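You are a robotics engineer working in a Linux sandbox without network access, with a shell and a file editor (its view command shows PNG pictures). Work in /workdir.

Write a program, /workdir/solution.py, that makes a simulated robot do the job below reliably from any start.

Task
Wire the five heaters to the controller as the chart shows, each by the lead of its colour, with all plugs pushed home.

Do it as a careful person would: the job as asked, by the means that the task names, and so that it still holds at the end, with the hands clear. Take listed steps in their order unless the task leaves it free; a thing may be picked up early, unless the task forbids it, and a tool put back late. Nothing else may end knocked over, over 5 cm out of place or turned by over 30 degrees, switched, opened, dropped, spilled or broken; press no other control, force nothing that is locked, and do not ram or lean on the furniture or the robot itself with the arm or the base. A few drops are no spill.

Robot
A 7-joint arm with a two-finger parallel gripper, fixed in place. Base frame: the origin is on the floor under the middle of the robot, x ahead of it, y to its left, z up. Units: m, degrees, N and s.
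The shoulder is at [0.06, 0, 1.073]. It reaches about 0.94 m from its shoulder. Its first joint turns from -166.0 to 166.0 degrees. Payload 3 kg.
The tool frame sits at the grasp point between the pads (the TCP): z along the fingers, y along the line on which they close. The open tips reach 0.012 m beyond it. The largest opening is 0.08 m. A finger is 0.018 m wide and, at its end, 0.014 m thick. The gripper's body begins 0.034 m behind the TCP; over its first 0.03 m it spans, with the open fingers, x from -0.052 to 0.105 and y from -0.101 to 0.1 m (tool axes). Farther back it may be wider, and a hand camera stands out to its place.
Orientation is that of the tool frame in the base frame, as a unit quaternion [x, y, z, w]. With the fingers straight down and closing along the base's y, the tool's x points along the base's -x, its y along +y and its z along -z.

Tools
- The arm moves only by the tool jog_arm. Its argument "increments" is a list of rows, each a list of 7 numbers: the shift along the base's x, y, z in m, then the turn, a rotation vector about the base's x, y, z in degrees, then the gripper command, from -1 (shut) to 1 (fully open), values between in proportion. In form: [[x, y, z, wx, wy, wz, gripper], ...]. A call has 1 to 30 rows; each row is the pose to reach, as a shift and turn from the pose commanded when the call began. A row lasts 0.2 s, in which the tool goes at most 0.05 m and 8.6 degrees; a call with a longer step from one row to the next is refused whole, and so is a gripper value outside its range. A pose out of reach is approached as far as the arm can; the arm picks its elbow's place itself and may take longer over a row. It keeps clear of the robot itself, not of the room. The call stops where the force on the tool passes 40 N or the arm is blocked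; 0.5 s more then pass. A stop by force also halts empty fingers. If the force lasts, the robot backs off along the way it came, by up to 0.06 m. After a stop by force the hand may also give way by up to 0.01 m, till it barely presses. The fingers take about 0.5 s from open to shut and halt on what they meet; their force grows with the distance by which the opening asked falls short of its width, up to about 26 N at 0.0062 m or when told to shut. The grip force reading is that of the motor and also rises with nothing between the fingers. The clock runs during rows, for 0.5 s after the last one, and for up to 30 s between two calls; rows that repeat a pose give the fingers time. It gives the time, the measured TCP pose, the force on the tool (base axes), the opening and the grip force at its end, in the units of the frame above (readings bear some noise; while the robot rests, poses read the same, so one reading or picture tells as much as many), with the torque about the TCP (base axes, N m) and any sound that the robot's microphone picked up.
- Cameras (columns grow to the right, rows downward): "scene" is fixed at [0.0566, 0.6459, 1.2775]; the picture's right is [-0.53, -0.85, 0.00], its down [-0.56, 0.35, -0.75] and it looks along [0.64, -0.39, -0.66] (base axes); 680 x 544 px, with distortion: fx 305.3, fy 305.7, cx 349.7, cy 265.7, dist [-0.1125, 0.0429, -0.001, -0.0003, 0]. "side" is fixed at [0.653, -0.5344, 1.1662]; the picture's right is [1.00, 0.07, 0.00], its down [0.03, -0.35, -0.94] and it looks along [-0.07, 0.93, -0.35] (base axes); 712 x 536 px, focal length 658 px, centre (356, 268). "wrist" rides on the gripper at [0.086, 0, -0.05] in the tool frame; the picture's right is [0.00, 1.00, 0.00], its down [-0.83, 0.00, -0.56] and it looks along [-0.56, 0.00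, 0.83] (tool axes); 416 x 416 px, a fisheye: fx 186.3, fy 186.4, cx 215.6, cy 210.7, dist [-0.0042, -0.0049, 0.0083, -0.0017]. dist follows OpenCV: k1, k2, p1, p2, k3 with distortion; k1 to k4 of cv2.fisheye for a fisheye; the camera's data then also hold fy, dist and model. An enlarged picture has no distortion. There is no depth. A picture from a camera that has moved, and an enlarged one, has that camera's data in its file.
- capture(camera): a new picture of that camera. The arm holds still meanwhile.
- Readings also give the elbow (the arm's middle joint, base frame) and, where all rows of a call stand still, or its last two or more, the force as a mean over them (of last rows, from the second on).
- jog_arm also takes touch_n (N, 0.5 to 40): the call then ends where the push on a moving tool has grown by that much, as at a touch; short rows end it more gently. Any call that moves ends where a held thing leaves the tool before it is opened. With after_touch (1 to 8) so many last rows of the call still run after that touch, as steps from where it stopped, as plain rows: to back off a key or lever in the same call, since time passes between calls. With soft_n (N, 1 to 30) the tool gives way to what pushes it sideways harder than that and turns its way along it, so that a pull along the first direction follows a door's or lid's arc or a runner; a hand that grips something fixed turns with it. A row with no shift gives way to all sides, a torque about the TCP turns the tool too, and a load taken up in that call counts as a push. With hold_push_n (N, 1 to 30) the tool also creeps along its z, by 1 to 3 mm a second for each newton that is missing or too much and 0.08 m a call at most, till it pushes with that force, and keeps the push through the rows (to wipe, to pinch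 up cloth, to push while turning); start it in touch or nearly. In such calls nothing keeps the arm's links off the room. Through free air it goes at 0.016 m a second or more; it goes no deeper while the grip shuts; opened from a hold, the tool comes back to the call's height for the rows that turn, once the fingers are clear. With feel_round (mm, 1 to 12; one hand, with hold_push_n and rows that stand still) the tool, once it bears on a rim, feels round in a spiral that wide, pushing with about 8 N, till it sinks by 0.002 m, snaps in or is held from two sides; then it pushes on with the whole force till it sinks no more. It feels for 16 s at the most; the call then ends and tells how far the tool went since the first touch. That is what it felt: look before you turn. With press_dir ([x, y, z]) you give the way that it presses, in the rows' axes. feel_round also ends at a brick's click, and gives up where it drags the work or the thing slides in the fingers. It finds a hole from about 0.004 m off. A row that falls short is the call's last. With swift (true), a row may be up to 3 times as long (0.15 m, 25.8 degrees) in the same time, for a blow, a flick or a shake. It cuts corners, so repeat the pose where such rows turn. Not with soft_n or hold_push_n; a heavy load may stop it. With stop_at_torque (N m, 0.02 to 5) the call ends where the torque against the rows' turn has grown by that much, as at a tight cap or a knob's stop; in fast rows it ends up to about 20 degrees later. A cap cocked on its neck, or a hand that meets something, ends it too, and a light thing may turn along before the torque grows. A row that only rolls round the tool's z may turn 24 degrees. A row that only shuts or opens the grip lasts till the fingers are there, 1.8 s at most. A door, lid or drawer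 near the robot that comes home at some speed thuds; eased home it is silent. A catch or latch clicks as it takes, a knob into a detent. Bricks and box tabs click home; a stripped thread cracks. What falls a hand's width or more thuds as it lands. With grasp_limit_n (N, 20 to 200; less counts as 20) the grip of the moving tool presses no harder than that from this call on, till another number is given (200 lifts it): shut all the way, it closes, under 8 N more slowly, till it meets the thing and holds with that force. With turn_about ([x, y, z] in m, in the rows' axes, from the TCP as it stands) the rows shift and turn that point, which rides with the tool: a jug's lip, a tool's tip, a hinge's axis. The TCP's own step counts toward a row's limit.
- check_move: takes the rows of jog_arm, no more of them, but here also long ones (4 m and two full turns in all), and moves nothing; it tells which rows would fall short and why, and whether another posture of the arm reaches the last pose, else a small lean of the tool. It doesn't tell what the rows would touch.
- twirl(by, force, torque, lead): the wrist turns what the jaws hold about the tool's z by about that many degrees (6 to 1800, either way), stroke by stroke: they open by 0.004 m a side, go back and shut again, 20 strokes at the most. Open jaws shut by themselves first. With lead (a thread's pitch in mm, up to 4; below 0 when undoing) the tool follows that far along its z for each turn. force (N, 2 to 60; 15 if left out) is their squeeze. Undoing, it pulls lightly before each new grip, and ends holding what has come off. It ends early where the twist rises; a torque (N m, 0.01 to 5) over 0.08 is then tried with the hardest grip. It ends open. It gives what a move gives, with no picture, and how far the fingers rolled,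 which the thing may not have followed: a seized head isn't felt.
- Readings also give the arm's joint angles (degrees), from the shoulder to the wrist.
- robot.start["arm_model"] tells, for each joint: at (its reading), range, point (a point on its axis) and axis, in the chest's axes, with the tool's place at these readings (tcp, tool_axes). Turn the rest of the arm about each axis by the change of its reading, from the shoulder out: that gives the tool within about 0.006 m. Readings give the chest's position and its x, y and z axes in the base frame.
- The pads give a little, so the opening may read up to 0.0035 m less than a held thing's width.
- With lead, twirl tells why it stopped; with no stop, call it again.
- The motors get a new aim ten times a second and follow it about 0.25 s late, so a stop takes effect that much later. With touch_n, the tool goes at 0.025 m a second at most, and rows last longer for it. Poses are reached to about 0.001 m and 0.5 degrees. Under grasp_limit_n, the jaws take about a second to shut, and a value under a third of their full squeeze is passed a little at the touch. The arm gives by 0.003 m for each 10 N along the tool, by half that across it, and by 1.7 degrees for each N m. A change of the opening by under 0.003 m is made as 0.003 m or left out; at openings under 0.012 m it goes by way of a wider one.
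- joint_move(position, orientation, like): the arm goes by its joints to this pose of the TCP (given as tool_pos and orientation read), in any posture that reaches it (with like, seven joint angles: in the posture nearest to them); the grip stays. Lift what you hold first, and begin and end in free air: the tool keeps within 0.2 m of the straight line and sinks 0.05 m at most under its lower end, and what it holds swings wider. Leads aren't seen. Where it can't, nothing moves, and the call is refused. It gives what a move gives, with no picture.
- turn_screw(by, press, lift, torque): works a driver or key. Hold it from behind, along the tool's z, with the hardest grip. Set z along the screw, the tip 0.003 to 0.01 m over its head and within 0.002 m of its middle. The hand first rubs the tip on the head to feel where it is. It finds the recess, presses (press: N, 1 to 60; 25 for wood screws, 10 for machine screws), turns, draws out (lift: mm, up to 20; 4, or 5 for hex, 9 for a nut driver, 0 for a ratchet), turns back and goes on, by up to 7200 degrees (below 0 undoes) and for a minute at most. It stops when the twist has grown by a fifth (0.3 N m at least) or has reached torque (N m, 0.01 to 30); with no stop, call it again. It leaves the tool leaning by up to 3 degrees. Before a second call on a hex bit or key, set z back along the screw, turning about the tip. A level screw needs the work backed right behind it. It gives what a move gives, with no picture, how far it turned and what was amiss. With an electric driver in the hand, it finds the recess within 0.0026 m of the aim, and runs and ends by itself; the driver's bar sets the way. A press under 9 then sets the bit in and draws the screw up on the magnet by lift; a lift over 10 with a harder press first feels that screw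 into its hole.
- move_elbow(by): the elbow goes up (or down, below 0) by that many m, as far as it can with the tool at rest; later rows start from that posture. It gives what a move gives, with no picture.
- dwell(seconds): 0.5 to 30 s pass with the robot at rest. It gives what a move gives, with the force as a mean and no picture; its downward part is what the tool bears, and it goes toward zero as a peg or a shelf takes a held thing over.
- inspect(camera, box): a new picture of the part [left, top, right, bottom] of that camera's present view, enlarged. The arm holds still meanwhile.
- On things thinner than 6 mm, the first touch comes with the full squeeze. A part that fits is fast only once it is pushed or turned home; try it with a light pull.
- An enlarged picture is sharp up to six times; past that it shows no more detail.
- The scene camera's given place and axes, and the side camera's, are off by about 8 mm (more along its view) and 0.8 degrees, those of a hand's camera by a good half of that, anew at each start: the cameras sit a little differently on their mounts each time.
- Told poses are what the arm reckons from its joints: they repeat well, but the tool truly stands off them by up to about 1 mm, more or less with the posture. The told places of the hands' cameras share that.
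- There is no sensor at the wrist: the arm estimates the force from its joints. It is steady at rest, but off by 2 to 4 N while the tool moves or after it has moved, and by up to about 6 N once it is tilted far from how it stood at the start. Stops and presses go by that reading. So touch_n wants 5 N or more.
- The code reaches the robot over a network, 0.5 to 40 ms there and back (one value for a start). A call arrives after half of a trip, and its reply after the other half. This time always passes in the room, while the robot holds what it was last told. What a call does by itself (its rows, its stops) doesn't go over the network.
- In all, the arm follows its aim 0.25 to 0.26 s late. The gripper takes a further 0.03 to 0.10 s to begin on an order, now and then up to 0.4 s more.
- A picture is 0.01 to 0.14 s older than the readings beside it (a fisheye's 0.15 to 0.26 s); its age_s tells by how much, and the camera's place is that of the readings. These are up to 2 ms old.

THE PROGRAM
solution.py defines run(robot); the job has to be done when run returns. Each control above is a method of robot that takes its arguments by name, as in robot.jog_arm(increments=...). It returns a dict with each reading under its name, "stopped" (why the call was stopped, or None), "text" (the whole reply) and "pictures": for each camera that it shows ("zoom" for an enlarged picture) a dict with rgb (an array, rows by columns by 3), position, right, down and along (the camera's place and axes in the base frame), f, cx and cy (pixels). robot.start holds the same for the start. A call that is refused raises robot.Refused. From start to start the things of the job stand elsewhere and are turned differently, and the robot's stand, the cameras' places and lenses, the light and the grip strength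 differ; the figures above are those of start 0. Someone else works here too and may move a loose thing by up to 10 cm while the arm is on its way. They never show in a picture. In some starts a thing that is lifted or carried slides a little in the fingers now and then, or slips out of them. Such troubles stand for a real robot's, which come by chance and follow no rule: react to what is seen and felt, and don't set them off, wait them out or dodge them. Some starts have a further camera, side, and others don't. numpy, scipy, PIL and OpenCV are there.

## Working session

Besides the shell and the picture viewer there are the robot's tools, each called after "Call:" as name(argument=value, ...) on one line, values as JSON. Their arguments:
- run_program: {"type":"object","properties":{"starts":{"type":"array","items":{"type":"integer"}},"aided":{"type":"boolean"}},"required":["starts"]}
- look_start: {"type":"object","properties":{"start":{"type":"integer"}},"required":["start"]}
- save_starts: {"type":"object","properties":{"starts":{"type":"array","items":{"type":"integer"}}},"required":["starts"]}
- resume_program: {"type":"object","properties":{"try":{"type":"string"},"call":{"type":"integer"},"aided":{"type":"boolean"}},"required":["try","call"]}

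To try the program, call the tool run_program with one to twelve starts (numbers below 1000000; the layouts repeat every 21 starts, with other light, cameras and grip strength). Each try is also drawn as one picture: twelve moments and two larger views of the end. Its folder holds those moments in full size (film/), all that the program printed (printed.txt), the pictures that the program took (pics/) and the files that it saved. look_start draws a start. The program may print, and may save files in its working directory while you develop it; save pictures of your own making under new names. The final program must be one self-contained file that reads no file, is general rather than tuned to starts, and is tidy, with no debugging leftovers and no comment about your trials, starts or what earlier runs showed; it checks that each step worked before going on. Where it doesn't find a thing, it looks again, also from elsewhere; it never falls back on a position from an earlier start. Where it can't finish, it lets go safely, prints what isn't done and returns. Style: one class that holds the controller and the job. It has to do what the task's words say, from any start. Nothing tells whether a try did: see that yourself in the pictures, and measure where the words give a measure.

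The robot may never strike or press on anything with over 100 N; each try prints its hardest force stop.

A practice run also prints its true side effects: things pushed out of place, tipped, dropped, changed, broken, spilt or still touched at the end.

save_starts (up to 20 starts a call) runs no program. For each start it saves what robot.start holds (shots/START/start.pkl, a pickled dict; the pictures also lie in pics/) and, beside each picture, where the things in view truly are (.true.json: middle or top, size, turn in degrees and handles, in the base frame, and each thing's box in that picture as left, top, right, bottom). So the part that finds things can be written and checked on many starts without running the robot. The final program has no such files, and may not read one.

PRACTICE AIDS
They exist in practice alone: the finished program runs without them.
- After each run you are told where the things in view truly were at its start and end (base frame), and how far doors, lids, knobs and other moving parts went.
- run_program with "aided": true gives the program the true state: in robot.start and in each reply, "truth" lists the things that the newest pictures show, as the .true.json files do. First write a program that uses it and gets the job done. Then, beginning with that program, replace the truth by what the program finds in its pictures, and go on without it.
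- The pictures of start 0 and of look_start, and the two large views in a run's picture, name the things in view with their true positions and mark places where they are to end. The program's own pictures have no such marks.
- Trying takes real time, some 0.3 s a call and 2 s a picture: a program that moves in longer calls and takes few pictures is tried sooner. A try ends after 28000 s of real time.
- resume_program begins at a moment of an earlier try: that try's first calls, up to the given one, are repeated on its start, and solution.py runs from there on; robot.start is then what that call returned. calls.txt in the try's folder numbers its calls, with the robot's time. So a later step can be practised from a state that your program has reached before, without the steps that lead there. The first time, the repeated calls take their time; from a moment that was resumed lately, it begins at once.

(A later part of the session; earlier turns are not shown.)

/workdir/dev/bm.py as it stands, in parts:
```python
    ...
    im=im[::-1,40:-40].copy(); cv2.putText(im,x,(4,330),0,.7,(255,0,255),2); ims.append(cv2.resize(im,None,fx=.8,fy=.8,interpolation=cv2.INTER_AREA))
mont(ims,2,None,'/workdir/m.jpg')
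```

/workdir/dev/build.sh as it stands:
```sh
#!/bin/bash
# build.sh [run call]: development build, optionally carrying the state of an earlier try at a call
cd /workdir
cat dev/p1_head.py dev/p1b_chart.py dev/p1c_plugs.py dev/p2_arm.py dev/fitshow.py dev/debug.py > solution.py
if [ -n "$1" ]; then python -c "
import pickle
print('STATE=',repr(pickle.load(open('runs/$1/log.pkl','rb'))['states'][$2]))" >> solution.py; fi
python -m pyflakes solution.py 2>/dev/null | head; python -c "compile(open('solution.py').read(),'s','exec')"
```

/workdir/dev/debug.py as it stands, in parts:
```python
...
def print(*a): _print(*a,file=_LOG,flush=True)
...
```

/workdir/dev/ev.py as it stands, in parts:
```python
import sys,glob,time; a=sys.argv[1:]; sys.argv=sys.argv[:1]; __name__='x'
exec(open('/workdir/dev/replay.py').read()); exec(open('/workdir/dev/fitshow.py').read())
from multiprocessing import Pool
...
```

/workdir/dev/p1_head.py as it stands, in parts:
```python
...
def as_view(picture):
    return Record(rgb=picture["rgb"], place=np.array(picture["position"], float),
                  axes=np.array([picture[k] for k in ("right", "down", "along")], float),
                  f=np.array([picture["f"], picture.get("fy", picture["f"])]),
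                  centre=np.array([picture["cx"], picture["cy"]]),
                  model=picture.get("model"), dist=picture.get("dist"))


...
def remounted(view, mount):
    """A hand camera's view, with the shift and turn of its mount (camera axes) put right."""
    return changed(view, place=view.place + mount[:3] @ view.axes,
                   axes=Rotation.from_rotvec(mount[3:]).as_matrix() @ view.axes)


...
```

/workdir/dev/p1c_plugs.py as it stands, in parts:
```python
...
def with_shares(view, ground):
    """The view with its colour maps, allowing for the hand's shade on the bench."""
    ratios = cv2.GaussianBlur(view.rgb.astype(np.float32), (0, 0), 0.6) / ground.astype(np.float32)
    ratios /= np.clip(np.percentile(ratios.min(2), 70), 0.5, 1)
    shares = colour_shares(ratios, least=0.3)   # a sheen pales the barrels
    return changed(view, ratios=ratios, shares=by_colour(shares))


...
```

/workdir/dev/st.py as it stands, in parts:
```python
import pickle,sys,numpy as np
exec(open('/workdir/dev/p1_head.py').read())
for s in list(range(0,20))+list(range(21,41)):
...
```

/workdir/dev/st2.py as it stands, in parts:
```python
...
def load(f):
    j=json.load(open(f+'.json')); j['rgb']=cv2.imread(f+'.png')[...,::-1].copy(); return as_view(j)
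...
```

Call:
run_program(starts=[2,4,13,15], aided=true)

```text
start 2: the program ran to its end; ended at 69 s after 56 calls; force stops 0; side effects: none; picture: runs/025_start2/film.png
truly, at the start (base frame, m): red lead middle [0.387, 0.34, 0.733]; red plug middle [0.161, 0.528, 0.737], turned -130.0 degrees; red plug middle [0.615, 0.155, 0.737], turned 51.0 degrees; yellow lead middle [0.49, 0.456, 0.733]; yellow plug middle [0.279, 0.66, 0.737], turned -138.0 degrees; yellow plug middle [0.709, 0.263, 0.737], turned 39.0 degrees; blue lead middle [0.524, 0.21, 0.733]; blue plug middle [0.347, 0.441, 0.737], turned 25.0 degrees; blue plug middle [0.734, 0.006, 0.737], turned -133.0 degrees; green lead middle [0.564, 0.376, 0.733]; green plug middle [0.342, 0.567, 0.737], turned 47.0 degrees; green plug middle [0.782, 0.179, 0.737], turned -132.0 degrees; black lead middle [0.528, 0.351, 0.733]; black plug middle [0.309, 0.547, 0.737], turned -132.0 degrees; black plug middle [0.75, 0.158, 0.737], turned 50.0 degrees; scrap tray middle [0.035, 0.682, 0.745], turned -45.0 degrees
truly, at the end (base frame, m): red lead middle [0.387, 0.34, 0.733]; red plug middle [0.161, 0.528, 0.737], turned -130.0 degrees; red plug middle [0.615, 0.155, 0.737], turned 51.0 degrees; yellow lead middle [0.49, 0.456, 0.733]; yellow plug middle [0.279, 0.66, 0.737], turned -138.0 degrees; yellow plug middle [0.709, 0.263, 0.737], turned 39.0 degrees; blue lead middle [0.524, 0.21, 0.733]; blue plug middle [0.347, 0.441, 0.737], turned 25.0 degrees; blue plug middle [0.734, 0.006, 0.737], turned -133.0 degrees; green lead middle [0.564, 0.376, 0.733]; green plug middle [0.342, 0.567, 0.737], turned 47.0 degrees; green plug middle [0.782, 0.179, 0.737], turned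 -132.0 degrees; black lead middle [0.528, 0.351, 0.733]; black plug middle [0.309, 0.547, 0.737], turned -132.0 degrees; black plug middle [0.75, 0.158, 0.737], turned 50.0 degrees; blue sample cup middle [0.853, -0.101, 0.758], turned -45.0 degrees
origin [0.4845 0.546  0.7291] [ 0.7042 -0.71    0.    ] {('red', 0): np.float64(-0.1), ('yellow', 0): np.float64(-0.05), ('blue', 0): np.float64(0.0), ('green', 0): np.float64(0.05), ('black', 0): np.float64(0.1), ('red', 1): np.float64(0.274), ('yellow', 1): np.float64(0.331), ('blue', 1): np.float64(0.215), ('green', 1): np.float64(0.447), ('black', 1): np.float64(0.389)}
real 56 cpu 8 seated 0 []

start 4: the program ran to its end; ended at 65 s after 53 calls; force stops 0; side effects: none; picture: runs/025_start4/film.png
truly, at the start (base frame, m): red lead middle [0.4, 0.311, 0.733]; red plug middle [0.195, 0.521, 0.737], turned -136.0 degrees; red plug middle [0.608, 0.103, 0.737], turned 45.0 degrees; yellow lead middle [0.516, 0.335, 0.733]; yellow plug middle [0.347, 0.569, 0.737], turned 38.0 degrees; yellow plug middle [0.684, 0.101, 0.737], turned -129.0 degrees; blue lead middle [0.487, 0.145, 0.733]; blue plug middle [0.273, 0.346, 0.737], turned 48.0 degrees; blue plug middle [0.701, -0.057, 0.737], turned 49.0 degrees; green lead middle [0.491, 0.377, 0.733]; green plug middle [0.261, 0.559, 0.737], turned -129.0 degrees; green plug middle [0.715, 0.19, 0.737], turned 45.0 degrees; black lead middle [0.563, 0.235, 0.733]; black plug middle [0.34, 0.426, 0.737], turned -129.0 degrees; black plug middle [0.801, 0.066, 0.737], turned 52.0 degrees
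truly, at the end (base frame, m): red lead middle [0.4, 0.311, 0.733]; red plug middle [0.195, 0.521, 0.737], turned -136.0 degrees; red plug middle [0.608, 0.103, 0.737], turned 45.0 degrees; yellow lead middle [0.516, 0.335, 0.733]; yellow plug middle [0.347, 0.569, 0.737], turned 38.0 degrees; yellow plug middle [0.684, 0.101, 0.737], turned -129.0 degrees; blue lead middle [0.487, 0.145, 0.733]; blue plug middle [0.273, 0.346, 0.737], turned 48.0 degrees; blue plug middle [0.701, -0.057, 0.737], turned 49.0 degrees; green lead middle [0.491, 0.377, 0.733]; green plug middle [0.261, 0.559, 0.737], turned -129.0 degrees; green plug middle [0.715, 0.19, 0.737], turned 45.0 degrees; black lead middle [0.563, 0.235, 0.733]; black plug middle [0.34, 0.426, 0.737], turned -129.0 degrees; black plug middle [0.801, 0.066, 0.737], turned 52.0 degrees; blue sample cup middle [0.853, -0.172, 0.758], turned -45.0 degrees
origin [0.4824 0.4738 0.7298] [ 0.7049 -0.7093  0.    ] {('red', 0): np.float64(-0.1), ('yellow', 0): np.float64(-0.05), ('blue', 0): np.float64(0.0), ('green', 0): np.float64(0.05), ('black', 0): np.float64(0.1), ('red', 1): np.float64(0.273), ('yellow', 1): np.float64(0.331), ('blue', 1): np.float64(0.215), ('green', 1): np.float64(0.447), ('black', 1): np.float64(0.389)}
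real 52 cpu 8 seated 0 []

start 13: the program ran to its end; ended at 64 s after 52 calls; force stops 0; side effects: none; picture: runs/025_start13/film.png
truly, at the start (base frame, m): red lead middle [0.445, 0.382, 0.733]; red plug middle [0.238, 0.592, 0.737], turned -136.0 degrees; red plug middle [0.653, 0.175, 0.737], turned 45.0 degrees; yellow lead middle [0.612, 0.407, 0.733]; yellow plug middle [0.382, 0.584, 0.737], turned -137.0 degrees; yellow plug middle [0.846, 0.235, 0.737], turned 42.0 degrees; blue lead middle [0.493, 0.275, 0.733]; blue plug middle [0.282, 0.481, 0.737], turned 47.0 degrees; blue plug middle [0.703, 0.07, 0.737], turned 48.0 degrees; green lead middle [0.605, 0.398, 0.733]; green plug middle [0.408, 0.611, 0.737], turned 50.0 degrees; green plug middle [0.816, 0.201, 0.737], turned -123.0 degrees; black lead middle [0.705, 0.357, 0.733]; black plug middle [0.493, 0.557, 0.737], turned -134.0 degrees; black plug middle [0.897, 0.138, 0.737], turned 42.0 degrees; scrap tray middle [0.071, 0.717, 0.745], turned -45.0 degrees
truly, at the end (base frame, m): red lead middle [0.445, 0.382, 0.733]; red plug middle [0.238, 0.592, 0.737], turned -136.0 degrees; red plug middle [0.653, 0.175, 0.737], turned 45.0 degrees; yellow lead middle [0.612, 0.407, 0.733]; yellow plug middle [0.382, 0.584, 0.737], turned -137.0 degrees; yellow plug middle [0.846, 0.235, 0.737], turned 42.0 degrees; blue lead middle [0.493, 0.275, 0.733]; blue plug middle [0.282, 0.481, 0.737], turned 47.0 degrees; blue plug middle [0.703, 0.07, 0.737], turned 48.0 degrees; green lead middle [0.605, 0.398, 0.733]; green plug middle [0.408, 0.611, 0.737], turned 50.0 degrees; green plug middle [0.816, 0.201, 0.737], turned -123.0 degrees; black lead middle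 [0.705, 0.357, 0.733]; black plug middle [0.493, 0.557, 0.737], turned -134.0 degrees; black plug middle [0.897, 0.138, 0.737], turned 42.0 degrees; blue sample cup middle [0.889, -0.066, 0.758], turned -45.0 degrees
origin [0.5179 0.5799 0.7299] [ 0.7055 -0.7087  0.    ] {('red', 0): np.float64(-0.1), ('yellow', 0): np.float64(-0.05), ('blue', 0): np.float64(0.0), ('green', 0): np.float64(0.05), ('black', 0): np.float64(0.1), ('red', 1): np.float64(0.273), ('yellow', 1): np.float64(0.331), ('blue', 1): np.float64(0.215), ('green', 1): np.float64(0.447), ('black', 1): np.float64(0.389)}
real 53 cpu 8 seated 0 []

start 15: the program ran to its end; ended at 62 s after 52 calls; force stops 0; side effects: none; picture: runs/025_start15/film.png
truly, at the start (base frame, m): red lead middle [0.443, 0.457, 0.733]; red plug middle [0.272, 0.696, 0.737], turned -144.0 degrees; red plug middle [0.616, 0.22, 0.737], turned 36.0 degrees; yellow lead middle [0.552, 0.481, 0.733]; yellow plug middle [0.346, 0.69, 0.737], turned -135.0 degrees; yellow plug middle [0.721, 0.248, 0.738], turned 4.0 degrees; blue lead middle [0.509, 0.257, 0.733]; blue plug middle [0.303, 0.467, 0.737], turned 46.0 degrees; blue plug middle [0.714, 0.047, 0.737], turned 47.0 degrees; green lead middle [0.665, 0.385, 0.733]; green plug middle [0.476, 0.607, 0.737], turned 41.0 degrees; green plug middle [0.855, 0.164, 0.737], turned -140.0 degrees; black lead middle [0.607, 0.336, 0.733]; black plug middle [0.456, 0.581, 0.741], turned 36.0 degrees; black plug middle [0.811, 0.124, 0.737], turned -134.0 degrees
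truly, at the end (base frame, m): red lead middle [0.443, 0.457, 0.733]; red plug middle [0.272, 0.696, 0.737], turned -144.0 degrees; red plug middle [0.616, 0.22, 0.737], turned 36.0 degrees; yellow lead middle [0.552, 0.481, 0.733]; yellow plug middle [0.346, 0.69, 0.737], turned -135.0 degrees; yellow plug middle [0.721, 0.248, 0.738], turned 4.0 degrees; blue lead middle [0.509, 0.257, 0.733]; blue plug middle [0.303, 0.467, 0.737], turned 46.0 degrees; blue plug middle [0.714, 0.047, 0.737], turned 47.0 degrees; green lead middle [0.665, 0.385, 0.733]; green plug middle [0.476, 0.607, 0.737], turned 41.0 degrees; green plug middle [0.855, 0.164, 0.737], turned -140.0 degrees; black lead middle [0.607, 0.336, 0.733]; black plug middle [0.456, 0.581, 0.741], turned 36.0 degrees; black plug middle [0.811, 0.124, 0.737], turned -134.0 degrees; blue sample cup middle [0.889, -0.066, 0.758], turned -45.0 degrees
origin [0.5159 0.581  0.7288] [ 0.7065 -0.7077  0.    ] {('red', 0): np.float64(-0.1), ('yellow', 0): np.float64(-0.05), ('blue', 0): np.float64(0.0), ('green', 0): np.float64(0.05), ('black', 0): np.float64(0.1), ('red', 1): np.float64(0.273), ('yellow', 1): np.float64(0.331), ('blue', 1): np.float64(0.215), ('green', 1): np.float64(0.447), ('black', 1): np.float64(0.389)}
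real 52 cpu 7 seated 0 []
```

```bash
cd /workdir && for s in 2 4 13 15; do echo == $s; grep -E '^   #[0-9] |unwind|plugs' runs/025_start$s/log.txt | cut -c1-190 | sed -E 's/ F\[[^]]*\] g[0-9.]+//'; done; grep -n "joint_move" runs/025_start2/calls.txt | head -3 | cut -c1-300
```

```text
== 2
   #1 t3.1 d[-4.5, -26.0, 18.6] w[0, 0, 80]  p[83.1, 472.5, 1070.0] q[76, -13, 10, 133, 2, 60, 5] 
   #2 t4.7 d[81.1, -21.4, 0.0] w[0, 0, -10]  p[163.4, 450.9, 1069.4] q[70, -14, 6, 134, 2, 60, 6] 
   #4 t6.2 d[0.1, 0.4, 0.6] w[0, 0, 0]  p[163.5, 452.1, 1070.4] q[70, -14, 6, 134, 2, 60, 5] 
   #5 t8.1 d[128.4, -71.1, -0.4] w[0, 0, -18]  p[292.1, 380.7, 1070.2] q[63, -17, -4, 138, -1, 60, 7] 
   #6 t10.0 d[101.1, -105.4, -0.2] w[0, 0, -17]  p[392.9, 274.7, 1070.0] q[54, -20, -14, 140, -6, 60, 9] 
   #8 t12.0 d[46.4, 28.5, -124.1] w[14, -18, 5]  p[439.7, 303.6, 945.5] q[55, -4, -17, 154, -1, 8, -1] 
plugs red0 [-205, -239, 7] 95 | red1 [361, -182, 7] -85 | yellow0 [-214, -64, 7] 85 | yellow1 [350, -38, 7] -90 | green0 [-104, -85, 7] 90 | green1 [463, -46, 7] -80 | blue1 [553, -202, 7] -
unwind 56 [10.2, 22.4, -2.0, 103.0, -4.1, 61.4, -34.2] [ 0.4666 -0.1929  0.2344] 69.2
plugs red0 [-203, -239, 7] 95 | red1 [361, -182, 7] -85 | yellow0 [-214, -64, 7] 85 | yellow1 [351, -37, 7] -90 | green0 [-103, -85, 7] 90 | green1 [463, -46, 7] -80 | blue1 [553, -202, 7] -
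== 4
   #1 t1.4 d[-5.2, 1.4, 68.4] w[0, 0, -15]  p[464.7, -120.5, 1069.9] q[3, -23, -18, 141, -8, 61, 5] 
   #2 t3.1 d[15.3, 120.5, 0.1] w[0, 0, 14]  p[479.6, 0.5, 1070.1] q[11, -22, -11, 142, -4, 60, 4] 
   #4 t6.2 d[-38.6, 278.1, -124.2] w[9, -21, 47]  p[441.4, 278.1, 945.8] q[42, -6, -4, 155, 19, 9, -28] 
   #7 t8.5 d[103.5, -93.4, 0.1] w[0, 0, 0]  p[544.6, 184.8, 946.1] q[38, 1, -15, 144, 33, 18, -56] 
unwind 46 [53.8, -0.1, 12.2, 134.3, 3.6, 53.2, 18.7] [-0.1398 -0.193   0.234 ] 56.2
plugs red0 [-227, -170, 7] 90 | red1 [342, -174, 7] -90 | yellow1 [397, -123, 7] -80 | yellow0 [-152, -31, 7] 80 | green0 [-206, -96, 7] 95 | green1 [357, -37, 7] -85 | blue1 [523, -221, 7] 
unwind 53 [5.7, 21.1, -3.8, 105.1, -5.1, 59.9, -39.7] [ 0.4665 -0.192   0.2338] 64.7
plugs red0 [-227, -171, 7] 90 | red1 [343, -174, 7] -90 | yellow1 [398, -122, 7] -80 | yellow0 [-152, -30, 7] 80 | green0 [-206, -96, 7] 95 | green1 [355, -36, 7] -85 | blue1 [524, -221, 7] 
== 13
   #1 t3.1 d[-0.0, -0.1, 45.1] w[0, 0, 80]  p[81.2, 472.7, 1070.0] q[72, -13, 15, 133, 4, 60, 4] 
   #2 t4.7 d[83.0, -21.6, 0.0] w[0, 0, -10]  p[164.0, 450.9, 1069.5] q[66, -14, 11, 134, 3, 60, 5] 
   #4 t7.5 d[217.5, -38.7, -123.6] w[19, -12, -24]  p[381.6, 412.5, 946.3] q[49, 1, 2, 146, -12, 10, 16] 
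   #7 t9.9 d[99.9, -98.3, -0.4] w[0, 0, 0]  p[481.7, 314.2, 946.2] q[40, 2, -1, 146, 15, 11, -22] 
plugs red1 [373, -191, 7] -90 | red0 [-197, -191, 7] 90 | yellow0 [-87, -95, 7] 85 | yellow1 [467, -9, 7] -85 | green0 [-88, -56, 7] 90 | green1 [471, -57, 7] -70 | blue1 [484, -230, 7] -90 
unwind 52 [12.3, 29.2, -1.7, 92.0, -3.7, 65.6, -32.3] [ 0.4672 -0.1932  0.2343] 64.5
plugs red1 [373, -191, 7] -90 | red0 [-196, -191, 7] 90 | yellow0 [-87, -95, 7] 85 | yellow1 [468, -9, 7] -85 | green0 [-87, -56, 7] 90 | green1 [471, -57, 7] -70 | blue1 [483, -230, 7] -90 
== 15
   #1 t1.4 d[-68.0, 4.0, -1.1] w[0, 0, -3]  p[479.6, -27.6, 1070.0] q[-2, -22, -2, 142, -1, 60, 0] 
   #2 t2.5 d[0.4, 27.6, 0.0] w[0, 0, 3]  p[480.0, -0.2, 1070.1] q[0, -22, 0, 142, 0, 60, 0] 
   #4 t5.9 d[-5.8, 346.3, -124.2] w[8, -21, 40]  p[473.3, 346.6, 946.3] q[21, 4, 18, 143, -4, 11, 3] 
   #7 t8.3 d[91.5, -107.3, -0.4] w[0, 0, 0]  p[565.4, 238.1, 945.2] q[8, 7, 18, 139, 14, 14, -28] 
plugs red0 [-246, -94, 7] 80 | red1 [317, -184, 7] -100 | yellow0 [-188, -43, 7] 85 | yellow1 [368, -84, 7] -115 | green1 [523, -54, 7] -90 | green0 [-37, -9, 7] 80 | blue1 [507, -237, 7] -9
unwind 52 [11.9, 29.0, -1.0, 92.7, -4.5, 65.1, -31.6] [ 0.4669 -0.1936  0.2337] 62.5
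plugs red0 [-246, -94, 7] 80 | red1 [318, -184, 7] -100 | yellow0 [-187, -44, 7] 85 | yellow1 [368, -84, 7] -115 | green1 [524, -54, 7] -90 | green0 [-37, -10, 7] 80 | blue1 [508, -238, 7] -
56:56 69.2 s joint_move
```

```bash
cd /workdir && dev/build.sh
```

```text
(no output)
```

Call:
run_program(starts=[23,25,29,31,32,33,37,38,40,21])

```text
start 23: the program ran to its end; ended at 733 s after 424 calls; force stops 0; side effects: none; picture: runs/026_start23/film.png
truly, at the start (base frame, m): red lead middle [0.387, 0.34, 0.733]; red plug middle [0.161, 0.528, 0.737], turned -130.0 degrees; red plug middle [0.615, 0.155, 0.737], turned 51.0 degrees; yellow lead middle [0.49, 0.456, 0.733]; yellow plug middle [0.279, 0.66, 0.737], turned -138.0 degrees; yellow plug middle [0.709, 0.263, 0.737], turned 39.0 degrees; blue lead middle [0.524, 0.21, 0.733]; blue plug middle [0.347, 0.441, 0.737], turned 25.0 degrees; blue plug middle [0.734, 0.006, 0.737], turned -133.0 degrees; green lead middle [0.564, 0.376, 0.733]; green plug middle [0.342, 0.567, 0.737], turned 47.0 degrees; green plug middle [0.782, 0.179, 0.737], turned -132.0 degrees; black lead middle [0.528, 0.351, 0.733]; black plug middle [0.309, 0.547, 0.737], turned -132.0 degrees; black plug middle [0.75, 0.158, 0.737], turned 50.0 degrees
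truly, at the end (base frame, m): red lead middle [0.454, 0.389, 0.744]; red plug middle [0.407, 0.612, 0.766], turned 134.0 degrees; red plug middle [0.671, 0.349, 0.76], turned 137.0 degrees; yellow lead middle [0.492, 0.361, 0.741]; yellow plug middle [0.443, 0.577, 0.766], turned -43.0 degrees; yellow plug middle [0.712, 0.307, 0.76], turned -45.0 degrees; blue lead middle [0.449, 0.355, 0.744]; blue plug middle [0.478, 0.542, 0.766], turned -44.0 degrees; blue plug middle [0.63, 0.39, 0.76], turned -46.0 degrees; green lead middle [0.561, 0.301, 0.743]; green plug middle [0.513, 0.506, 0.766], turned -44.0 degrees; green plug middle [0.794, 0.225, 0.76], turned -45.0 degrees; black lead middle [0.54, 0.283, 0.742]; black plug middle [0.549, 0.471, 0.766], turned 132.0 degrees; black plug middle [0.753, 0.267, 0.76], turned -42.0 degrees
real 807 cpu 39 seated 10 ['77:L-bla0', '150:L-gre0', '285:L-yel1', '331:L-bla1', '377:L-gre1']

start 25: the program ran to its end; ended at 678 s after 407 calls; force stops 0; side effects: none; picture: runs/026_start25/film.png
truly, at the start (base frame, m): red lead middle [0.4, 0.311, 0.733]; red plug middle [0.195, 0.521, 0.737], turned -136.0 degrees; red plug middle [0.608, 0.103, 0.737], turned 45.0 degrees; yellow lead middle [0.516, 0.335, 0.733]; yellow plug middle [0.347, 0.569, 0.737], turned 38.0 degrees; yellow plug middle [0.684, 0.101, 0.737], turned -129.0 degrees; blue lead middle [0.487, 0.145, 0.733]; blue plug middle [0.273, 0.346, 0.737], turned 48.0 degrees; blue plug middle [0.701, -0.057, 0.737], turned 49.0 degrees; green lead middle [0.491, 0.377, 0.733]; green plug middle [0.261, 0.559, 0.737], turned -129.0 degrees; green plug middle [0.715, 0.19, 0.737], turned 45.0 degrees; black lead middle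 [0.563, 0.235, 0.733]; black plug middle [0.34, 0.426, 0.737], turned -129.0 degrees; black plug middle [0.801, 0.066, 0.737], turned 52.0 degrees
truly, at the end (base frame, m): red lead middle [0.449, 0.323, 0.742]; red plug middle [0.407, 0.542, 0.766], turned 129.0 degrees; red plug middle [0.671, 0.278, 0.76], turned 136.0 degrees; yellow lead middle [0.489, 0.301, 0.74]; yellow plug middle [0.443, 0.506, 0.766], turned -47.0 degrees; yellow plug middle [0.712, 0.237, 0.76], turned -45.0 degrees; blue lead middle [0.45, 0.284, 0.743]; blue plug middle [0.478, 0.471, 0.766], turned -44.0 degrees; blue plug middle [0.63, 0.319, 0.76], turned 136.0 degrees; green lead middle [0.564, 0.232, 0.746]; green plug middle [0.513, 0.436, 0.766], turned 134.0 degrees; green plug middle [0.794, 0.155, 0.76], turned -45.0 degrees; black lead middle [0.558, 0.205, 0.742]; black plug middle [0.549, 0.4, 0.766], turned 134.0 degrees; black plug middle [0.753, 0.196, 0.76], turned -43.0 degrees
real 734 cpu 38 seated 10 ['242:L-yel0', '314:L-gre1', '333:L-bla1']

start 29: the program ran to its end; ended at 1424 s after 702 calls; force stops 1, the hardest at 40 N; side effects: none; picture: runs/026_start29/film.png
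truly, at the start (base frame, m): red lead middle [0.68, 0.206, 0.733]; red plug middle [0.494, 0.435, 0.737], turned -141.0 degrees; red plug middle [0.871, -0.017, 0.737], turned 40.0 degrees; yellow lead middle [0.519, 0.339, 0.733]; yellow plug middle [0.344, 0.574, 0.737], turned -144.0 degrees; yellow plug middle [0.695, 0.103, 0.737], turned 64.0 degrees; blue lead middle [0.432, 0.257, 0.733]; blue plug middle [0.239, 0.478, 0.737], turned 42.0 degrees; blue plug middle [0.625, 0.036, 0.737], turned -139.0 degrees; green lead middle [0.569, 0.318, 0.733]; green plug middle [0.341, 0.503, 0.737], turned 50.0 degrees; green plug middle [0.789, 0.124, 0.737], turned -134.0 degrees; black lead middle [0.472, 0.215, 0.733]; black plug middle [0.249, 0.402, 0.737], turned -134.0 degrees; black plug middle [0.702, 0.034, 0.737], turned 51.0 degrees
truly, at the end (base frame, m): red lead middle [0.486, 0.3, 0.745]; red plug middle [0.443, 0.506, 0.766], turned -44.0 degrees; red plug middle [0.706, 0.243, 0.76], turned 136.0 degrees; yellow lead middle [0.532, 0.245, 0.74]; yellow plug middle [0.478, 0.471, 0.766], turned -45.0 degrees; yellow plug middle [0.747, 0.201, 0.76], turned 140.0 degrees; blue lead middle [0.483, 0.251, 0.742]; blue plug middle [0.513, 0.436, 0.766], turned -44.0 degrees; blue plug middle [0.665, 0.284, 0.76], turned -47.0 degrees; green lead middle [0.633, 0.2, 0.743]; green plug middle [0.549, 0.4, 0.766], turned -45.0 degrees; green plug middle [0.829, 0.119, 0.76], turned -45.0 degrees; black lead middle [0.573, 0.217, 0.741]; black plug middle [0.584, 0.365, 0.766], turned 135.0 degrees; black plug middle [0.788, 0.16, 0.76], turned 137.0 degrees
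real 1510 cpu 67 seated 10 ['114:black plug did not go home', '148:black plug sits askew in fingers', '163:B-bla0', '201:black plug sits askew in fingers', '271:B-bla0', '292:B-bla0', '349:black plug did not go home', '365:L-gre1', '466:L-gre0', '512:L-red0', '516:fingers did not take hold', '553:C-red0', '570:C-red0', '575:lead was caught or lost on way', '588:C-red0', '608:B-red0', '628:L-yel0']

start 31: the program ran to its end; ended at 643 s after 383 calls; force stops 0; side effects: none; picture: runs/026_start31/film.png
truly, at the start (base frame, m): red lead middle [0.516, 0.318, 0.733]; red plug middle [0.306, 0.524, 0.737], turned -135.0 degrees; red plug middle [0.728, 0.115, 0.737], turned 46.0 degrees; yellow lead middle [0.499, 0.419, 0.733]; yellow plug middle [0.277, 0.611, 0.737], turned -132.0 degrees; yellow plug middle [0.723, 0.228, 0.737], turned 64.0 degrees; blue lead middle [0.494, 0.275, 0.733]; blue plug middle [0.293, 0.489, 0.737], turned 44.0 degrees; blue plug middle [0.695, 0.06, 0.737], turned 46.0 degrees; green lead middle [0.659, 0.368, 0.733]; green plug middle [0.455, 0.58, 0.737], turned 44.0 degrees; green plug middle [0.86, 0.153, 0.737], turned -137.0 degrees; black lead middle [0.629, 0.283, 0.733]; black plug middle [0.411, 0.48, 0.737], turned -132.0 degrees; black plug middle [0.849, 0.088, 0.737], turned 49.0 degrees; scrap tray middle [0.106, 0.682, 0.745], turned -45.0 degrees
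truly, at the end (base frame, m): red lead middle [0.525, 0.388, 0.742]; red plug middle [0.478, 0.612, 0.766], turned -29.0 degrees; red plug middle [0.742, 0.348, 0.76], turned 143.0 degrees; yellow lead middle [0.556, 0.366, 0.741]; yellow plug middle [0.513, 0.577, 0.766], turned -44.0 degrees; yellow plug middle [0.783, 0.308, 0.76], turned 140.0 degrees; blue lead middle [0.514, 0.361, 0.743]; blue plug middle [0.549, 0.542, 0.766], turned -43.0 degrees; blue plug middle [0.701, 0.39, 0.76], turned 138.0 degrees; green lead middle [0.637, 0.299, 0.741]; green plug middle [0.584, 0.506, 0.766], turned -45.0 degrees; green plug middle [0.865, 0.225, 0.76], turned -46.0 degrees; black lead middle [0.621, 0.272, 0.742]; black plug middle [0.619, 0.471, 0.766], turned 134.0 degrees; black plug middle [0.824, 0.266, 0.76], turned 135.0 degrees
real 685 cpu 34 seated 10 ['191:L-gre0', '237:L-blu0', '336:L-gre1']

start 32: the program ran to its end; ended at 895 s after 473 calls; force stops 0; side effects: none; picture: runs/026_start32/film.png
truly, at the start (base frame, m): red lead middle [0.492, 0.206, 0.733]; red plug middle [0.285, 0.415, 0.737], turned -135.0 degrees; red plug middle [0.701, -0.001, 0.737], turned 44.0 degrees; yellow lead middle [0.592, 0.333, 0.733]; yellow plug middle [0.375, 0.531, 0.737], turned -134.0 degrees; yellow plug middle [0.796, 0.123, 0.737], turned 43.0 degrees; blue lead middle [0.548, 0.126, 0.733]; blue plug middle [0.334, 0.328, 0.737], turned -134.0 degrees; blue plug middle [0.764, -0.074, 0.737], turned 47.0 degrees; green lead middle [0.638, 0.233, 0.733]; green plug middle [0.438, 0.449, 0.737], turned 43.0 degrees; green plug middle [0.834, 0.015, 0.737], turned -138.0 degrees; black lead middle [0.541, 0.281,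 0.733]; black plug middle [0.366, 0.517, 0.737], turned -142.0 degrees; black plug middle [0.716, 0.045, 0.737], turned 37.0 degrees
truly, at the end (base frame, m): red lead middle [0.491, 0.283, 0.741]; red plug middle [0.443, 0.506, 0.766], turned 122.0 degrees; red plug middle [0.706, 0.242, 0.76], turned 136.0 degrees; yellow lead middle [0.525, 0.265, 0.742]; yellow plug middle [0.478, 0.471, 0.766], turned -45.0 degrees; yellow plug middle [0.747, 0.201, 0.76], turned -45.0 degrees; blue lead middle [0.492, 0.245, 0.748]; blue plug middle [0.513, 0.436, 0.766], turned -45.0 degrees; blue plug middle [0.665, 0.283, 0.76], turned 136.0 degrees; green lead middle [0.624, 0.179, 0.743]; green plug middle [0.549, 0.4, 0.766], turned -46.0 degrees; green plug middle [0.829, 0.119, 0.76], turned -46.0 degrees; black lead middle [0.576, 0.215, 0.742]; black plug middle [0.584, 0.365, 0.766], turned -45.0 degrees; black plug middle [0.788, 0.16, 0.76], turned -44.0 degrees
real 955 cpu 45 seated 10 ['115:L-bla0', '163:black plug sits askew in fingers', '215:L-gre0', '299:L-yel1', '399:L-yel0']

start 33: the program ran to its end; ended at 818 s after 463 calls; force stops 0; side effects: none; picture: runs/026_start33/film.png
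truly, at the start (base frame, m): red lead middle [0.476, 0.289, 0.733]; red plug middle [0.268, 0.497, 0.737], turned -135.0 degrees; red plug middle [0.686, 0.084, 0.737], turned 46.0 degrees; yellow lead middle [0.499, 0.371, 0.733]; yellow plug middle [0.288, 0.574, 0.738], turned -145.0 degrees; yellow plug middle [0.707, 0.164, 0.738], turned -139.0 degrees; blue lead middle [0.478, 0.214, 0.733]; blue plug middle [0.265, 0.417, 0.737], turned 48.0 degrees; blue plug middle [0.691, 0.011, 0.737], turned 49.0 degrees; green lead middle [0.626, 0.355, 0.733]; green plug middle [0.413, 0.558, 0.737], turned 46.0 degrees; green plug middle [0.836, 0.15, 0.737], turned -134.0 degrees; black lead middle [0.629, 0.264, 0.733]; black plug middle [0.393, 0.425, 0.737], turned -129.0 degrees; black plug middle [0.845, 0.077, 0.737], turned 54.0 degrees
truly, at the end (base frame, m): red lead middle [0.49, 0.354, 0.742]; red plug middle [0.442, 0.577, 0.766], turned -51.0 degrees; red plug middle [0.706, 0.313, 0.76], turned -60.0 degrees; yellow lead middle [0.521, 0.337, 0.741]; yellow plug middle [0.478, 0.542, 0.766], turned -44.0 degrees; yellow plug middle [0.747, 0.272, 0.76], turned -46.0 degrees; blue lead middle [0.48, 0.325, 0.743]; blue plug middle [0.513, 0.506, 0.766], turned -41.0 degrees; blue plug middle [0.665, 0.354, 0.76], turned 138.0 degrees; green lead middle [0.601, 0.267, 0.742]; green plug middle [0.549, 0.471, 0.766], turned -44.0 degrees; green plug middle [0.829, 0.19, 0.76], turned -45.0 degrees; black lead middle [0.597, 0.248, 0.744]; black plug middle [0.584, 0.436, 0.766], turned -45.0 degrees; black plug middle [0.788, 0.231, 0.76], turned -45.0 degrees
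real 880 cpu 43 seated 10 ['84:black plug sits askew in fingers', '106:black plug sits askew in fingers', '120:B-bla0', '146:black plug sits askew in fingers', '243:L-bla0', '289:L-gre0', '416:L-gre1']

start 37: the program ran to its end; ended at 850 s after 476 calls; force stops 0; side effects: none; picture: runs/026_start37/film.png
truly, at the start (base frame, m): red lead middle [0.442, 0.422, 0.733]; red plug middle [0.244, 0.636, 0.737], turned 37.0 degrees; red plug middle [0.647, 0.214, 0.737], turned 43.0 degrees; yellow lead middle [0.541, 0.469, 0.735]; yellow plug middle [0.382, 0.715, 0.737], turned 35.0 degrees; yellow plug middle [0.652, 0.203, 0.753], turned 90.0 degrees; blue lead middle [0.433, 0.416, 0.733]; blue plug middle [0.277, 0.665, 0.737], turned 36.0 degrees; blue plug middle [0.593, 0.169, 0.737], turned 35.0 degrees; green lead middle [0.549, 0.506, 0.733]; green plug middle [0.337, 0.708, 0.737], turned 38.0 degrees; green plug middle [0.756, 0.301, 0.737], turned -132.0 degrees; black lead middle [0.57, 0.379, 0.733]; black plug middle [0.391, 0.608, 0.737], turned -152.0 degrees; black plug middle [0.79, 0.186, 0.737], turned 54.0 degrees
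truly, at the end (base frame, m): red lead middle [0.489, 0.422, 0.745]; red plug middle [0.443, 0.648, 0.766], turned -44.0 degrees; red plug middle [0.706, 0.384, 0.76], turned 135.0 degrees; yellow lead middle [0.523, 0.404, 0.742]; yellow plug middle [0.478, 0.612, 0.766], turned -43.0 degrees; yellow plug middle [0.747, 0.343, 0.76], turned -46.0 degrees; blue lead middle [0.486, 0.389, 0.743]; blue plug middle [0.513, 0.577, 0.766], turned -40.0 degrees; blue plug middle [0.665, 0.425, 0.76], turned -48.0 degrees; green lead middle [0.598, 0.339, 0.744]; green plug middle [0.549, 0.542, 0.766], turned -44.0 degrees; green plug middle [0.83, 0.261, 0.76], turned -45.0 degrees; black lead middle [0.57, 0.349, 0.744]; black plug middle [0.584, 0.506, 0.766], turned -45.0 degrees; black plug middle [0.789, 0.302, 0.76], turned -45.0 degrees
real 976 cpu 49 seated 10 ['82:L-bla0', '119:black plug sits askew in fingers', '160:L-red1', '206:L-gre0', '283:L-gre1', '329:L-yel0', '402:L-bla1']

start 38: the program ran to its end; ended at 634 s after 377 calls; force stops 0; side effects: none; picture: runs/026_start38/film.png
truly, at the start (base frame, m): red lead middle [0.492, 0.277, 0.733]; red plug middle [0.285, 0.486, 0.737], turned -135.0 degrees; red plug middle [0.701, 0.07, 0.737], turned 45.0 degrees; yellow lead middle [0.454, 0.393, 0.733]; yellow plug middle [0.238, 0.592, 0.737], turned -134.0 degrees; yellow plug middle [0.672, 0.196, 0.737], turned -140.0 degrees; blue lead middle [0.482, 0.205, 0.733]; blue plug middle [0.277, 0.416, 0.737], turned 45.0 degrees; blue plug middle [0.687, -0.006, 0.737], turned 47.0 degrees; green lead middle [0.646, 0.307, 0.733]; green plug middle [0.454, 0.531, 0.737], turned 41.0 degrees; green plug middle [0.831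, 0.079, 0.737], turned -141.0 degrees; black lead middle [0.606, 0.3, 0.734]; black plug middle [0.361, 0.462, 0.737], turned 48.0 degrees; black plug middle [0.85, 0.137, 0.737], turned -128.0 degrees
truly, at the end (base frame, m): red lead middle [0.491, 0.353, 0.742]; red plug middle [0.443, 0.577, 0.766], turned -47.0 degrees; red plug middle [0.706, 0.313, 0.76], turned 136.0 degrees; yellow lead middle [0.526, 0.32, 0.741]; yellow plug middle [0.478, 0.542, 0.766], turned -46.0 degrees; yellow plug middle [0.747, 0.272, 0.76], turned -47.0 degrees; blue lead middle [0.478, 0.327, 0.743]; blue plug middle [0.513, 0.506, 0.766], turned 51.0 degrees; blue plug middle [0.665, 0.354, 0.76], turned -47.0 degrees; green lead middle [0.634, 0.269, 0.74]; green plug middle [0.549, 0.471, 0.766], turned -45.0 degrees; green plug middle [0.83, 0.19, 0.76], turned -44.0 degrees; black lead middle [0.599, 0.266, 0.743]; black plug middle [0.584, 0.436, 0.766], turned -44.0 degrees; black plug middle [0.788, 0.231, 0.76], turned -44.0 degrees
real 685 cpu 33 seated 10 ['157:L-gre0', '284:L-bla1', '330:L-gre1']

start 40: the program ran to its end; ended at 1380 s after 760 calls; force stops 3, the hardest at 45 N; side effects: none; picture: runs/026_start40/film.png
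truly, at the start (base frame, m): red lead middle [0.468, 0.388, 0.733]; red plug middle [0.239, 0.572, 0.737], turned -129.0 degrees; red plug middle [0.697, 0.203, 0.737], turned 49.0 degrees; yellow lead middle [0.542, 0.269, 0.733]; yellow plug middle [0.334, 0.476, 0.737], turned -137.0 degrees; yellow plug middle [0.75, 0.061, 0.737], turned -151.0 degrees; blue lead middle [0.552, 0.157, 0.733]; blue plug middle [0.351, 0.371, 0.737], turned 44.0 degrees; blue plug middle [0.754, -0.058, 0.737], turned 46.0 degrees; green lead middle [0.568, 0.34, 0.733]; green plug middle [0.341, 0.528, 0.737], turned 49.0 degrees; green plug middle [0.791, 0.15, 0.737], turned -134.0 degrees; black lead middle [0.64, 0.287, 0.733]; black plug middle [0.442, 0.504, 0.737], turned -138.0 degrees; black plug middle [0.841, 0.073, 0.737], turned 44.0 degrees; scrap tray middle [0.035, 0.611, 0.745], turned -45.0 degrees
truly, at the end (base frame, m): red lead middle [0.466, 0.318, 0.743]; red plug middle [0.407, 0.542, 0.766], turned -44.0 degrees; red plug middle [0.671, 0.278, 0.76], turned 141.0 degrees; yellow lead middle [0.504, 0.282, 0.742]; yellow plug middle [0.443, 0.506, 0.766], turned -44.0 degrees; yellow plug middle [0.712, 0.236, 0.76], turned 140.0 degrees; blue lead middle [0.523, 0.272, 0.749]; blue plug middle [0.478, 0.471, 0.766], turned -45.0 degrees; blue plug middle [0.63, 0.319, 0.76], turned 138.0 degrees; green lead middle [0.569, 0.239, 0.754]; green plug middle [0.513, 0.435, 0.766], turned -45.0 degrees; green plug middle [0.794, 0.155, 0.76], turned -45.0 degrees; black lead middle [0.607, 0.221, 0.781]; black plug middle [0.549, 0.4, 0.766], turned 132.0 degrees; black plug middle [0.753, 0.195, 0.76], turned -45.0 degrees
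real 1461 cpu 75 seated 10 ['77:L-bla0', '81:fingers did not take hold', '93:L-bla0', '97:fingers did not take hold', '109:L-red1', '156:L-yel1', '202:L-bla1', '206:fingers did not take hold', '217:black plug is not where it was seen', '229:L-bla0', '275:L-gre0', '401:L-bla1', '405:fingers did not take hold', '416:green plug is not where it was seen', '427:green plug is not where it was seen', '439:L-bla1', '443:fingers did not take hold', '454:green plug is not where it was seen', '466:L-bla1', '470:lead was caught or lost on way', '482:C-gre1', '487:fingers did not take hold', '499:L-bla1', '503:fingers did not take hold', '513:C-gre1', '530:C-gre1', '536:lead was caught or lost on way', '549:C-gre1', '553:fingers did not take hold', '564:black plug is not where it was seen', '574:C-gre1', '594:B-gre1', '612:black plug is not where it was seen', '623:black plug is not where it was seen', '633:C-bla1', '654:arm was stopped in row 1: force o', '695:C-gre1', '742:arm was stopped in row 5: force o', '744:arm was stopped in row 4: force o']

start 21: the program ran to its end; ended at 617 s after 361 calls; force stops 0; side effects: none; picture: runs/026_start21/film.png
truly, at the start (base frame, m): red lead middle [0.465, 0.365, 0.733]; red plug middle [0.253, 0.568, 0.737], turned -134.0 degrees; red plug middle [0.68, 0.164, 0.737], turned 47.0 degrees; yellow lead middle [0.551, 0.434, 0.733]; yellow plug middle [0.318, 0.611, 0.737], turned -128.0 degrees; yellow plug middle [0.795, 0.272, 0.737], turned 52.0 degrees; blue lead middle [0.554, 0.222, 0.733]; blue plug middle [0.34, 0.424, 0.737], turned 48.0 degrees; blue plug middle [0.768, 0.021, 0.737], turned 49.0 degrees; green lead middle [0.656, 0.336, 0.733]; green plug middle [0.455, 0.547, 0.737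], turned 51.0 degrees; green plug middle [0.862, 0.131, 0.737], turned -136.0 degrees; black lead middle [0.585, 0.289, 0.733]; black plug middle [0.371, 0.491, 0.737], turned -134.0 degrees; black plug middle [0.801, 0.09, 0.737], turned 47.0 degrees; scrap tray middle [0.106, 0.682, 0.745], turned -45.0 degrees
truly, at the end (base frame, m): red lead middle [0.522, 0.391, 0.742]; red plug middle [0.478, 0.612, 0.766], turned -41.0 degrees; red plug middle [0.742, 0.349, 0.76], turned 136.0 degrees; yellow lead middle [0.559, 0.383, 0.741]; yellow plug middle [0.513, 0.577, 0.766], turned 134.0 degrees; yellow plug middle [0.783, 0.307, 0.76], turned -45.0 degrees; blue lead middle [0.52, 0.355, 0.744]; blue plug middle [0.549, 0.542, 0.766], turned -44.0 degrees; blue plug middle [0.701, 0.39, 0.76], turned 143.0 degrees; green lead middle [0.651, 0.297, 0.74]; green plug middle [0.584, 0.506, 0.766], turned -44.0 degrees; green plug middle [0.865, 0.225, 0.76], turned -43.0 degrees; black lead middle [0.612, 0.279, 0.741]; black plug middle [0.619, 0.471, 0.766], turned 134.0 degrees; black plug middle [0.824, 0.267, 0.76], turned 170.0 degrees
real 670 cpu 32 seated 10 ['133:L-gre0', '260:L-yel1']
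```

```bash
cd /workdir && for s in 29 32 33 37; do echo == $s; grep -v '^   #' runs/026_start$s/log.txt | grep -E -B3 'askew|not go home' | grep -E 'close|held|Try|grip' | cut -c1-150; done; echo; grep -v '^   #' runs/024_start1/log.txt | grep -E -B3 'askew' | cut -c1-150; cat runs/026_*/log.txt | grep '^held' | awk '{print $3}' | sort | uniq -c
```

```text
== 29
Trying again: the black plug did not go home.
held 148 black tool [-0.2 -0.1  9.8] pitch 79.9 yaw 0.1 sup [0.47] sleeve True
Trying again: the black plug sits askew in the fingers.
held 201 black tool [-1.1 -0.4 11.1] pitch 79.4 yaw 0.2 sup [0.44] sleeve True
Trying again: the black plug sits askew in the fingers.
Trying again: the black plug did not go home.
== 32
held 163 black tool [-0.1  0.2  7.6] pitch 76.4 yaw -0.5 sup [0.44] sleeve True
Trying again: the black plug sits askew in the fingers.
== 33
close 76 black at [ -17.7 -147.8    7.5] yaw 96.2 pitch -0.0 sup [0.86 0.87] sleeve True
grip 77 black0 [-18, -148, 7] 96 gap 0.028 cost 0.12 up 8.5
held 84 black tool [0.3 1.4 8. ] pitch 73.0 yaw 2.3 sup [0.59] sleeve True
Trying again: the black plug sits askew in the fingers.
close 98 black at [ -18.9 -154.6    7.5] yaw 87.9 pitch -0.0 sup [0.84 0.86] sleeve True
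grip 99 black0 [-19, -155, 7] 88 gap 0.028 cost 0.12 up 8.5
held 106 black tool [-0.4  2.   7.8] pitch 73.4 yaw 4.0 sup [0.54] sleeve True
Trying again: the black plug sits askew in the fingers.
close 137 black at [  18.5 -166.6    7.5] yaw 80.9 pitch -0.0 sup [0.82 0.93] sleeve True
grip 138 black0 [18, -167, 8] 81 gap 0.028 cost 0.12 up 8.5
held 146 black tool [-1.4  2.2  9.9] pitch 78.3 yaw 4.4 sup [0.51] sleeve True
Trying again: the black plug sits askew in the fingers.
== 37
held 119 black tool [-0.3  0.6  4.3] pitch 90.8 yaw -0.5 sup [0.55] sleeve True
Trying again: the black plug sits askew in the fingers.

close 318 red at [-203.5 -183.8    7.5] yaw 82.6 pitch -0.0 sup [0.88 0.88] sleeve True
grip 319 red0 [-203, -184, 7] 83 gap 0.028 cost 0.12 up 8.5
held 326 red tool [ 1.   0.2 11.8] pitch 52.4 yaw 1.2 sup [0.84] sleeve True
Trying again: the red plug sits askew in the fingers.
     39 black
     21 blue
     22 green
     20 red
     20 yellow
```

View /workdir/runs/026_start29/tiles.jpg

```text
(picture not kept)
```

```bash
cd /workdir && cat dev/fitshow.py; cat > dev/mkheld.py <<'E'
import pickle,glob,sys
src=''.join(open('/workdir/dev/'+f).read() for f in('p1_head.py','p1b_chart.py','p1c_plugs.py')); exec(src)
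out=[]
for f in sorted(glob.glob('/workdir/runs/02[4-9]_*/log.pkl')+glob.glob('/workdir/runs/03*_*/log.pkl')+glob.glob('/workdir/runs/015_*/log.pkl')):
    d=pickle.load(open(f,'rb')); st=d['state']; L={e['n']:e for e in d['log']}; seen=0
    for k,n,col,c,ax,sup in d['notes']:
        if k!='held': continue
        if 'start4' in f and '024' in f and n>400: continue
        e=L[n]; p=dict(e['pic']); 
        out.append(dict(run=f.split('/')[-2],n=n,col=col,c=c,ax=ax,sup=sup[0],pic=p,mount=st['mount'],ground=st['ground'],tcp=np.array(e['tool_pos']),axes=Rotation.from_quat(e['orientation']).as_matrix()))
pickle.dump(out,open('/tmp/held.pkl','wb')); print(len(out),sum(o['col']=='black' for o in out))
E
python dev/mkheld.py; cat > dev/hv.py <<'E'
import pickle,sys
src=''.join(open('/workdir/dev/'+f).read() for f in('p1_head.py','p1b_chart.py','p1c_plugs.py','fitshow.py')); exec(src)
S=[o for o in pickle.load(open('/tmp/held.pkl','rb')) if o['col']=='black']
runs={}
for o in S: runs.setdefault(o['run'],o)
ims=[]
for o in list(runs.values())[:24]:
    p=dict(o['pic']); p['rgb']=cv2.imdecode(p['rgb'],1); v=with_shares(remounted(as_view(p),o['mount']),o['ground'])
    im=np.clip(v.ratios[::-1,::-1,::-1],0,1.2)**0.7*220
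    im=cv2.resize(im.astype(np.uint8),(260,260),interpolation=cv2.INTER_AREA); cv2.putText(im,f"{o['run']} {o['n']}",(2,12),0,.45,(255,0,255)); ims.append(im)
while len(ims)%6: ims.append(ims[0]*0)
cv2.imwrite('/workdir/m.jpg',np.vstack([np.hstack(ims[i:i+6]) for i in range(0,len(ims),6)]))
E
python dev/hv.py
```

```text
def draw_fit(view,colour,c,a,pad=1.3,size=300):
    _,sp,nm=outline(view,c,a); m=sp.mean(0); h=max(np.ptp(sp,axis=0))*pad*.62+6; k=size/(2*h)
    M=np.array([[k,0,size/2-k*m[0]],[0,k,size/2-k*m[1]]])
    im=cv2.warpAffine(cv2.convertScaleAbs(view.rgb[...,::-1].copy(),alpha=1.4),M,(size,size),flags=cv2.INTER_CUBIC)
    for p in sp: cv2.circle(im,tuple(((p*k+M[:,2])*16).astype(int)),12,(255,0,255),-1,cv2.LINE_AA,4)
    for x in (BARREL_L/2+PIN_L,):
        p=project(view,c+x*a); cv2.circle(im,tuple(((p*k+M[:,2])*16).astype(int)),40,(0,255,255),1,cv2.LINE_AA,4)
    return cv2.rotate(im,cv2.ROTATE_180)
243 61
```

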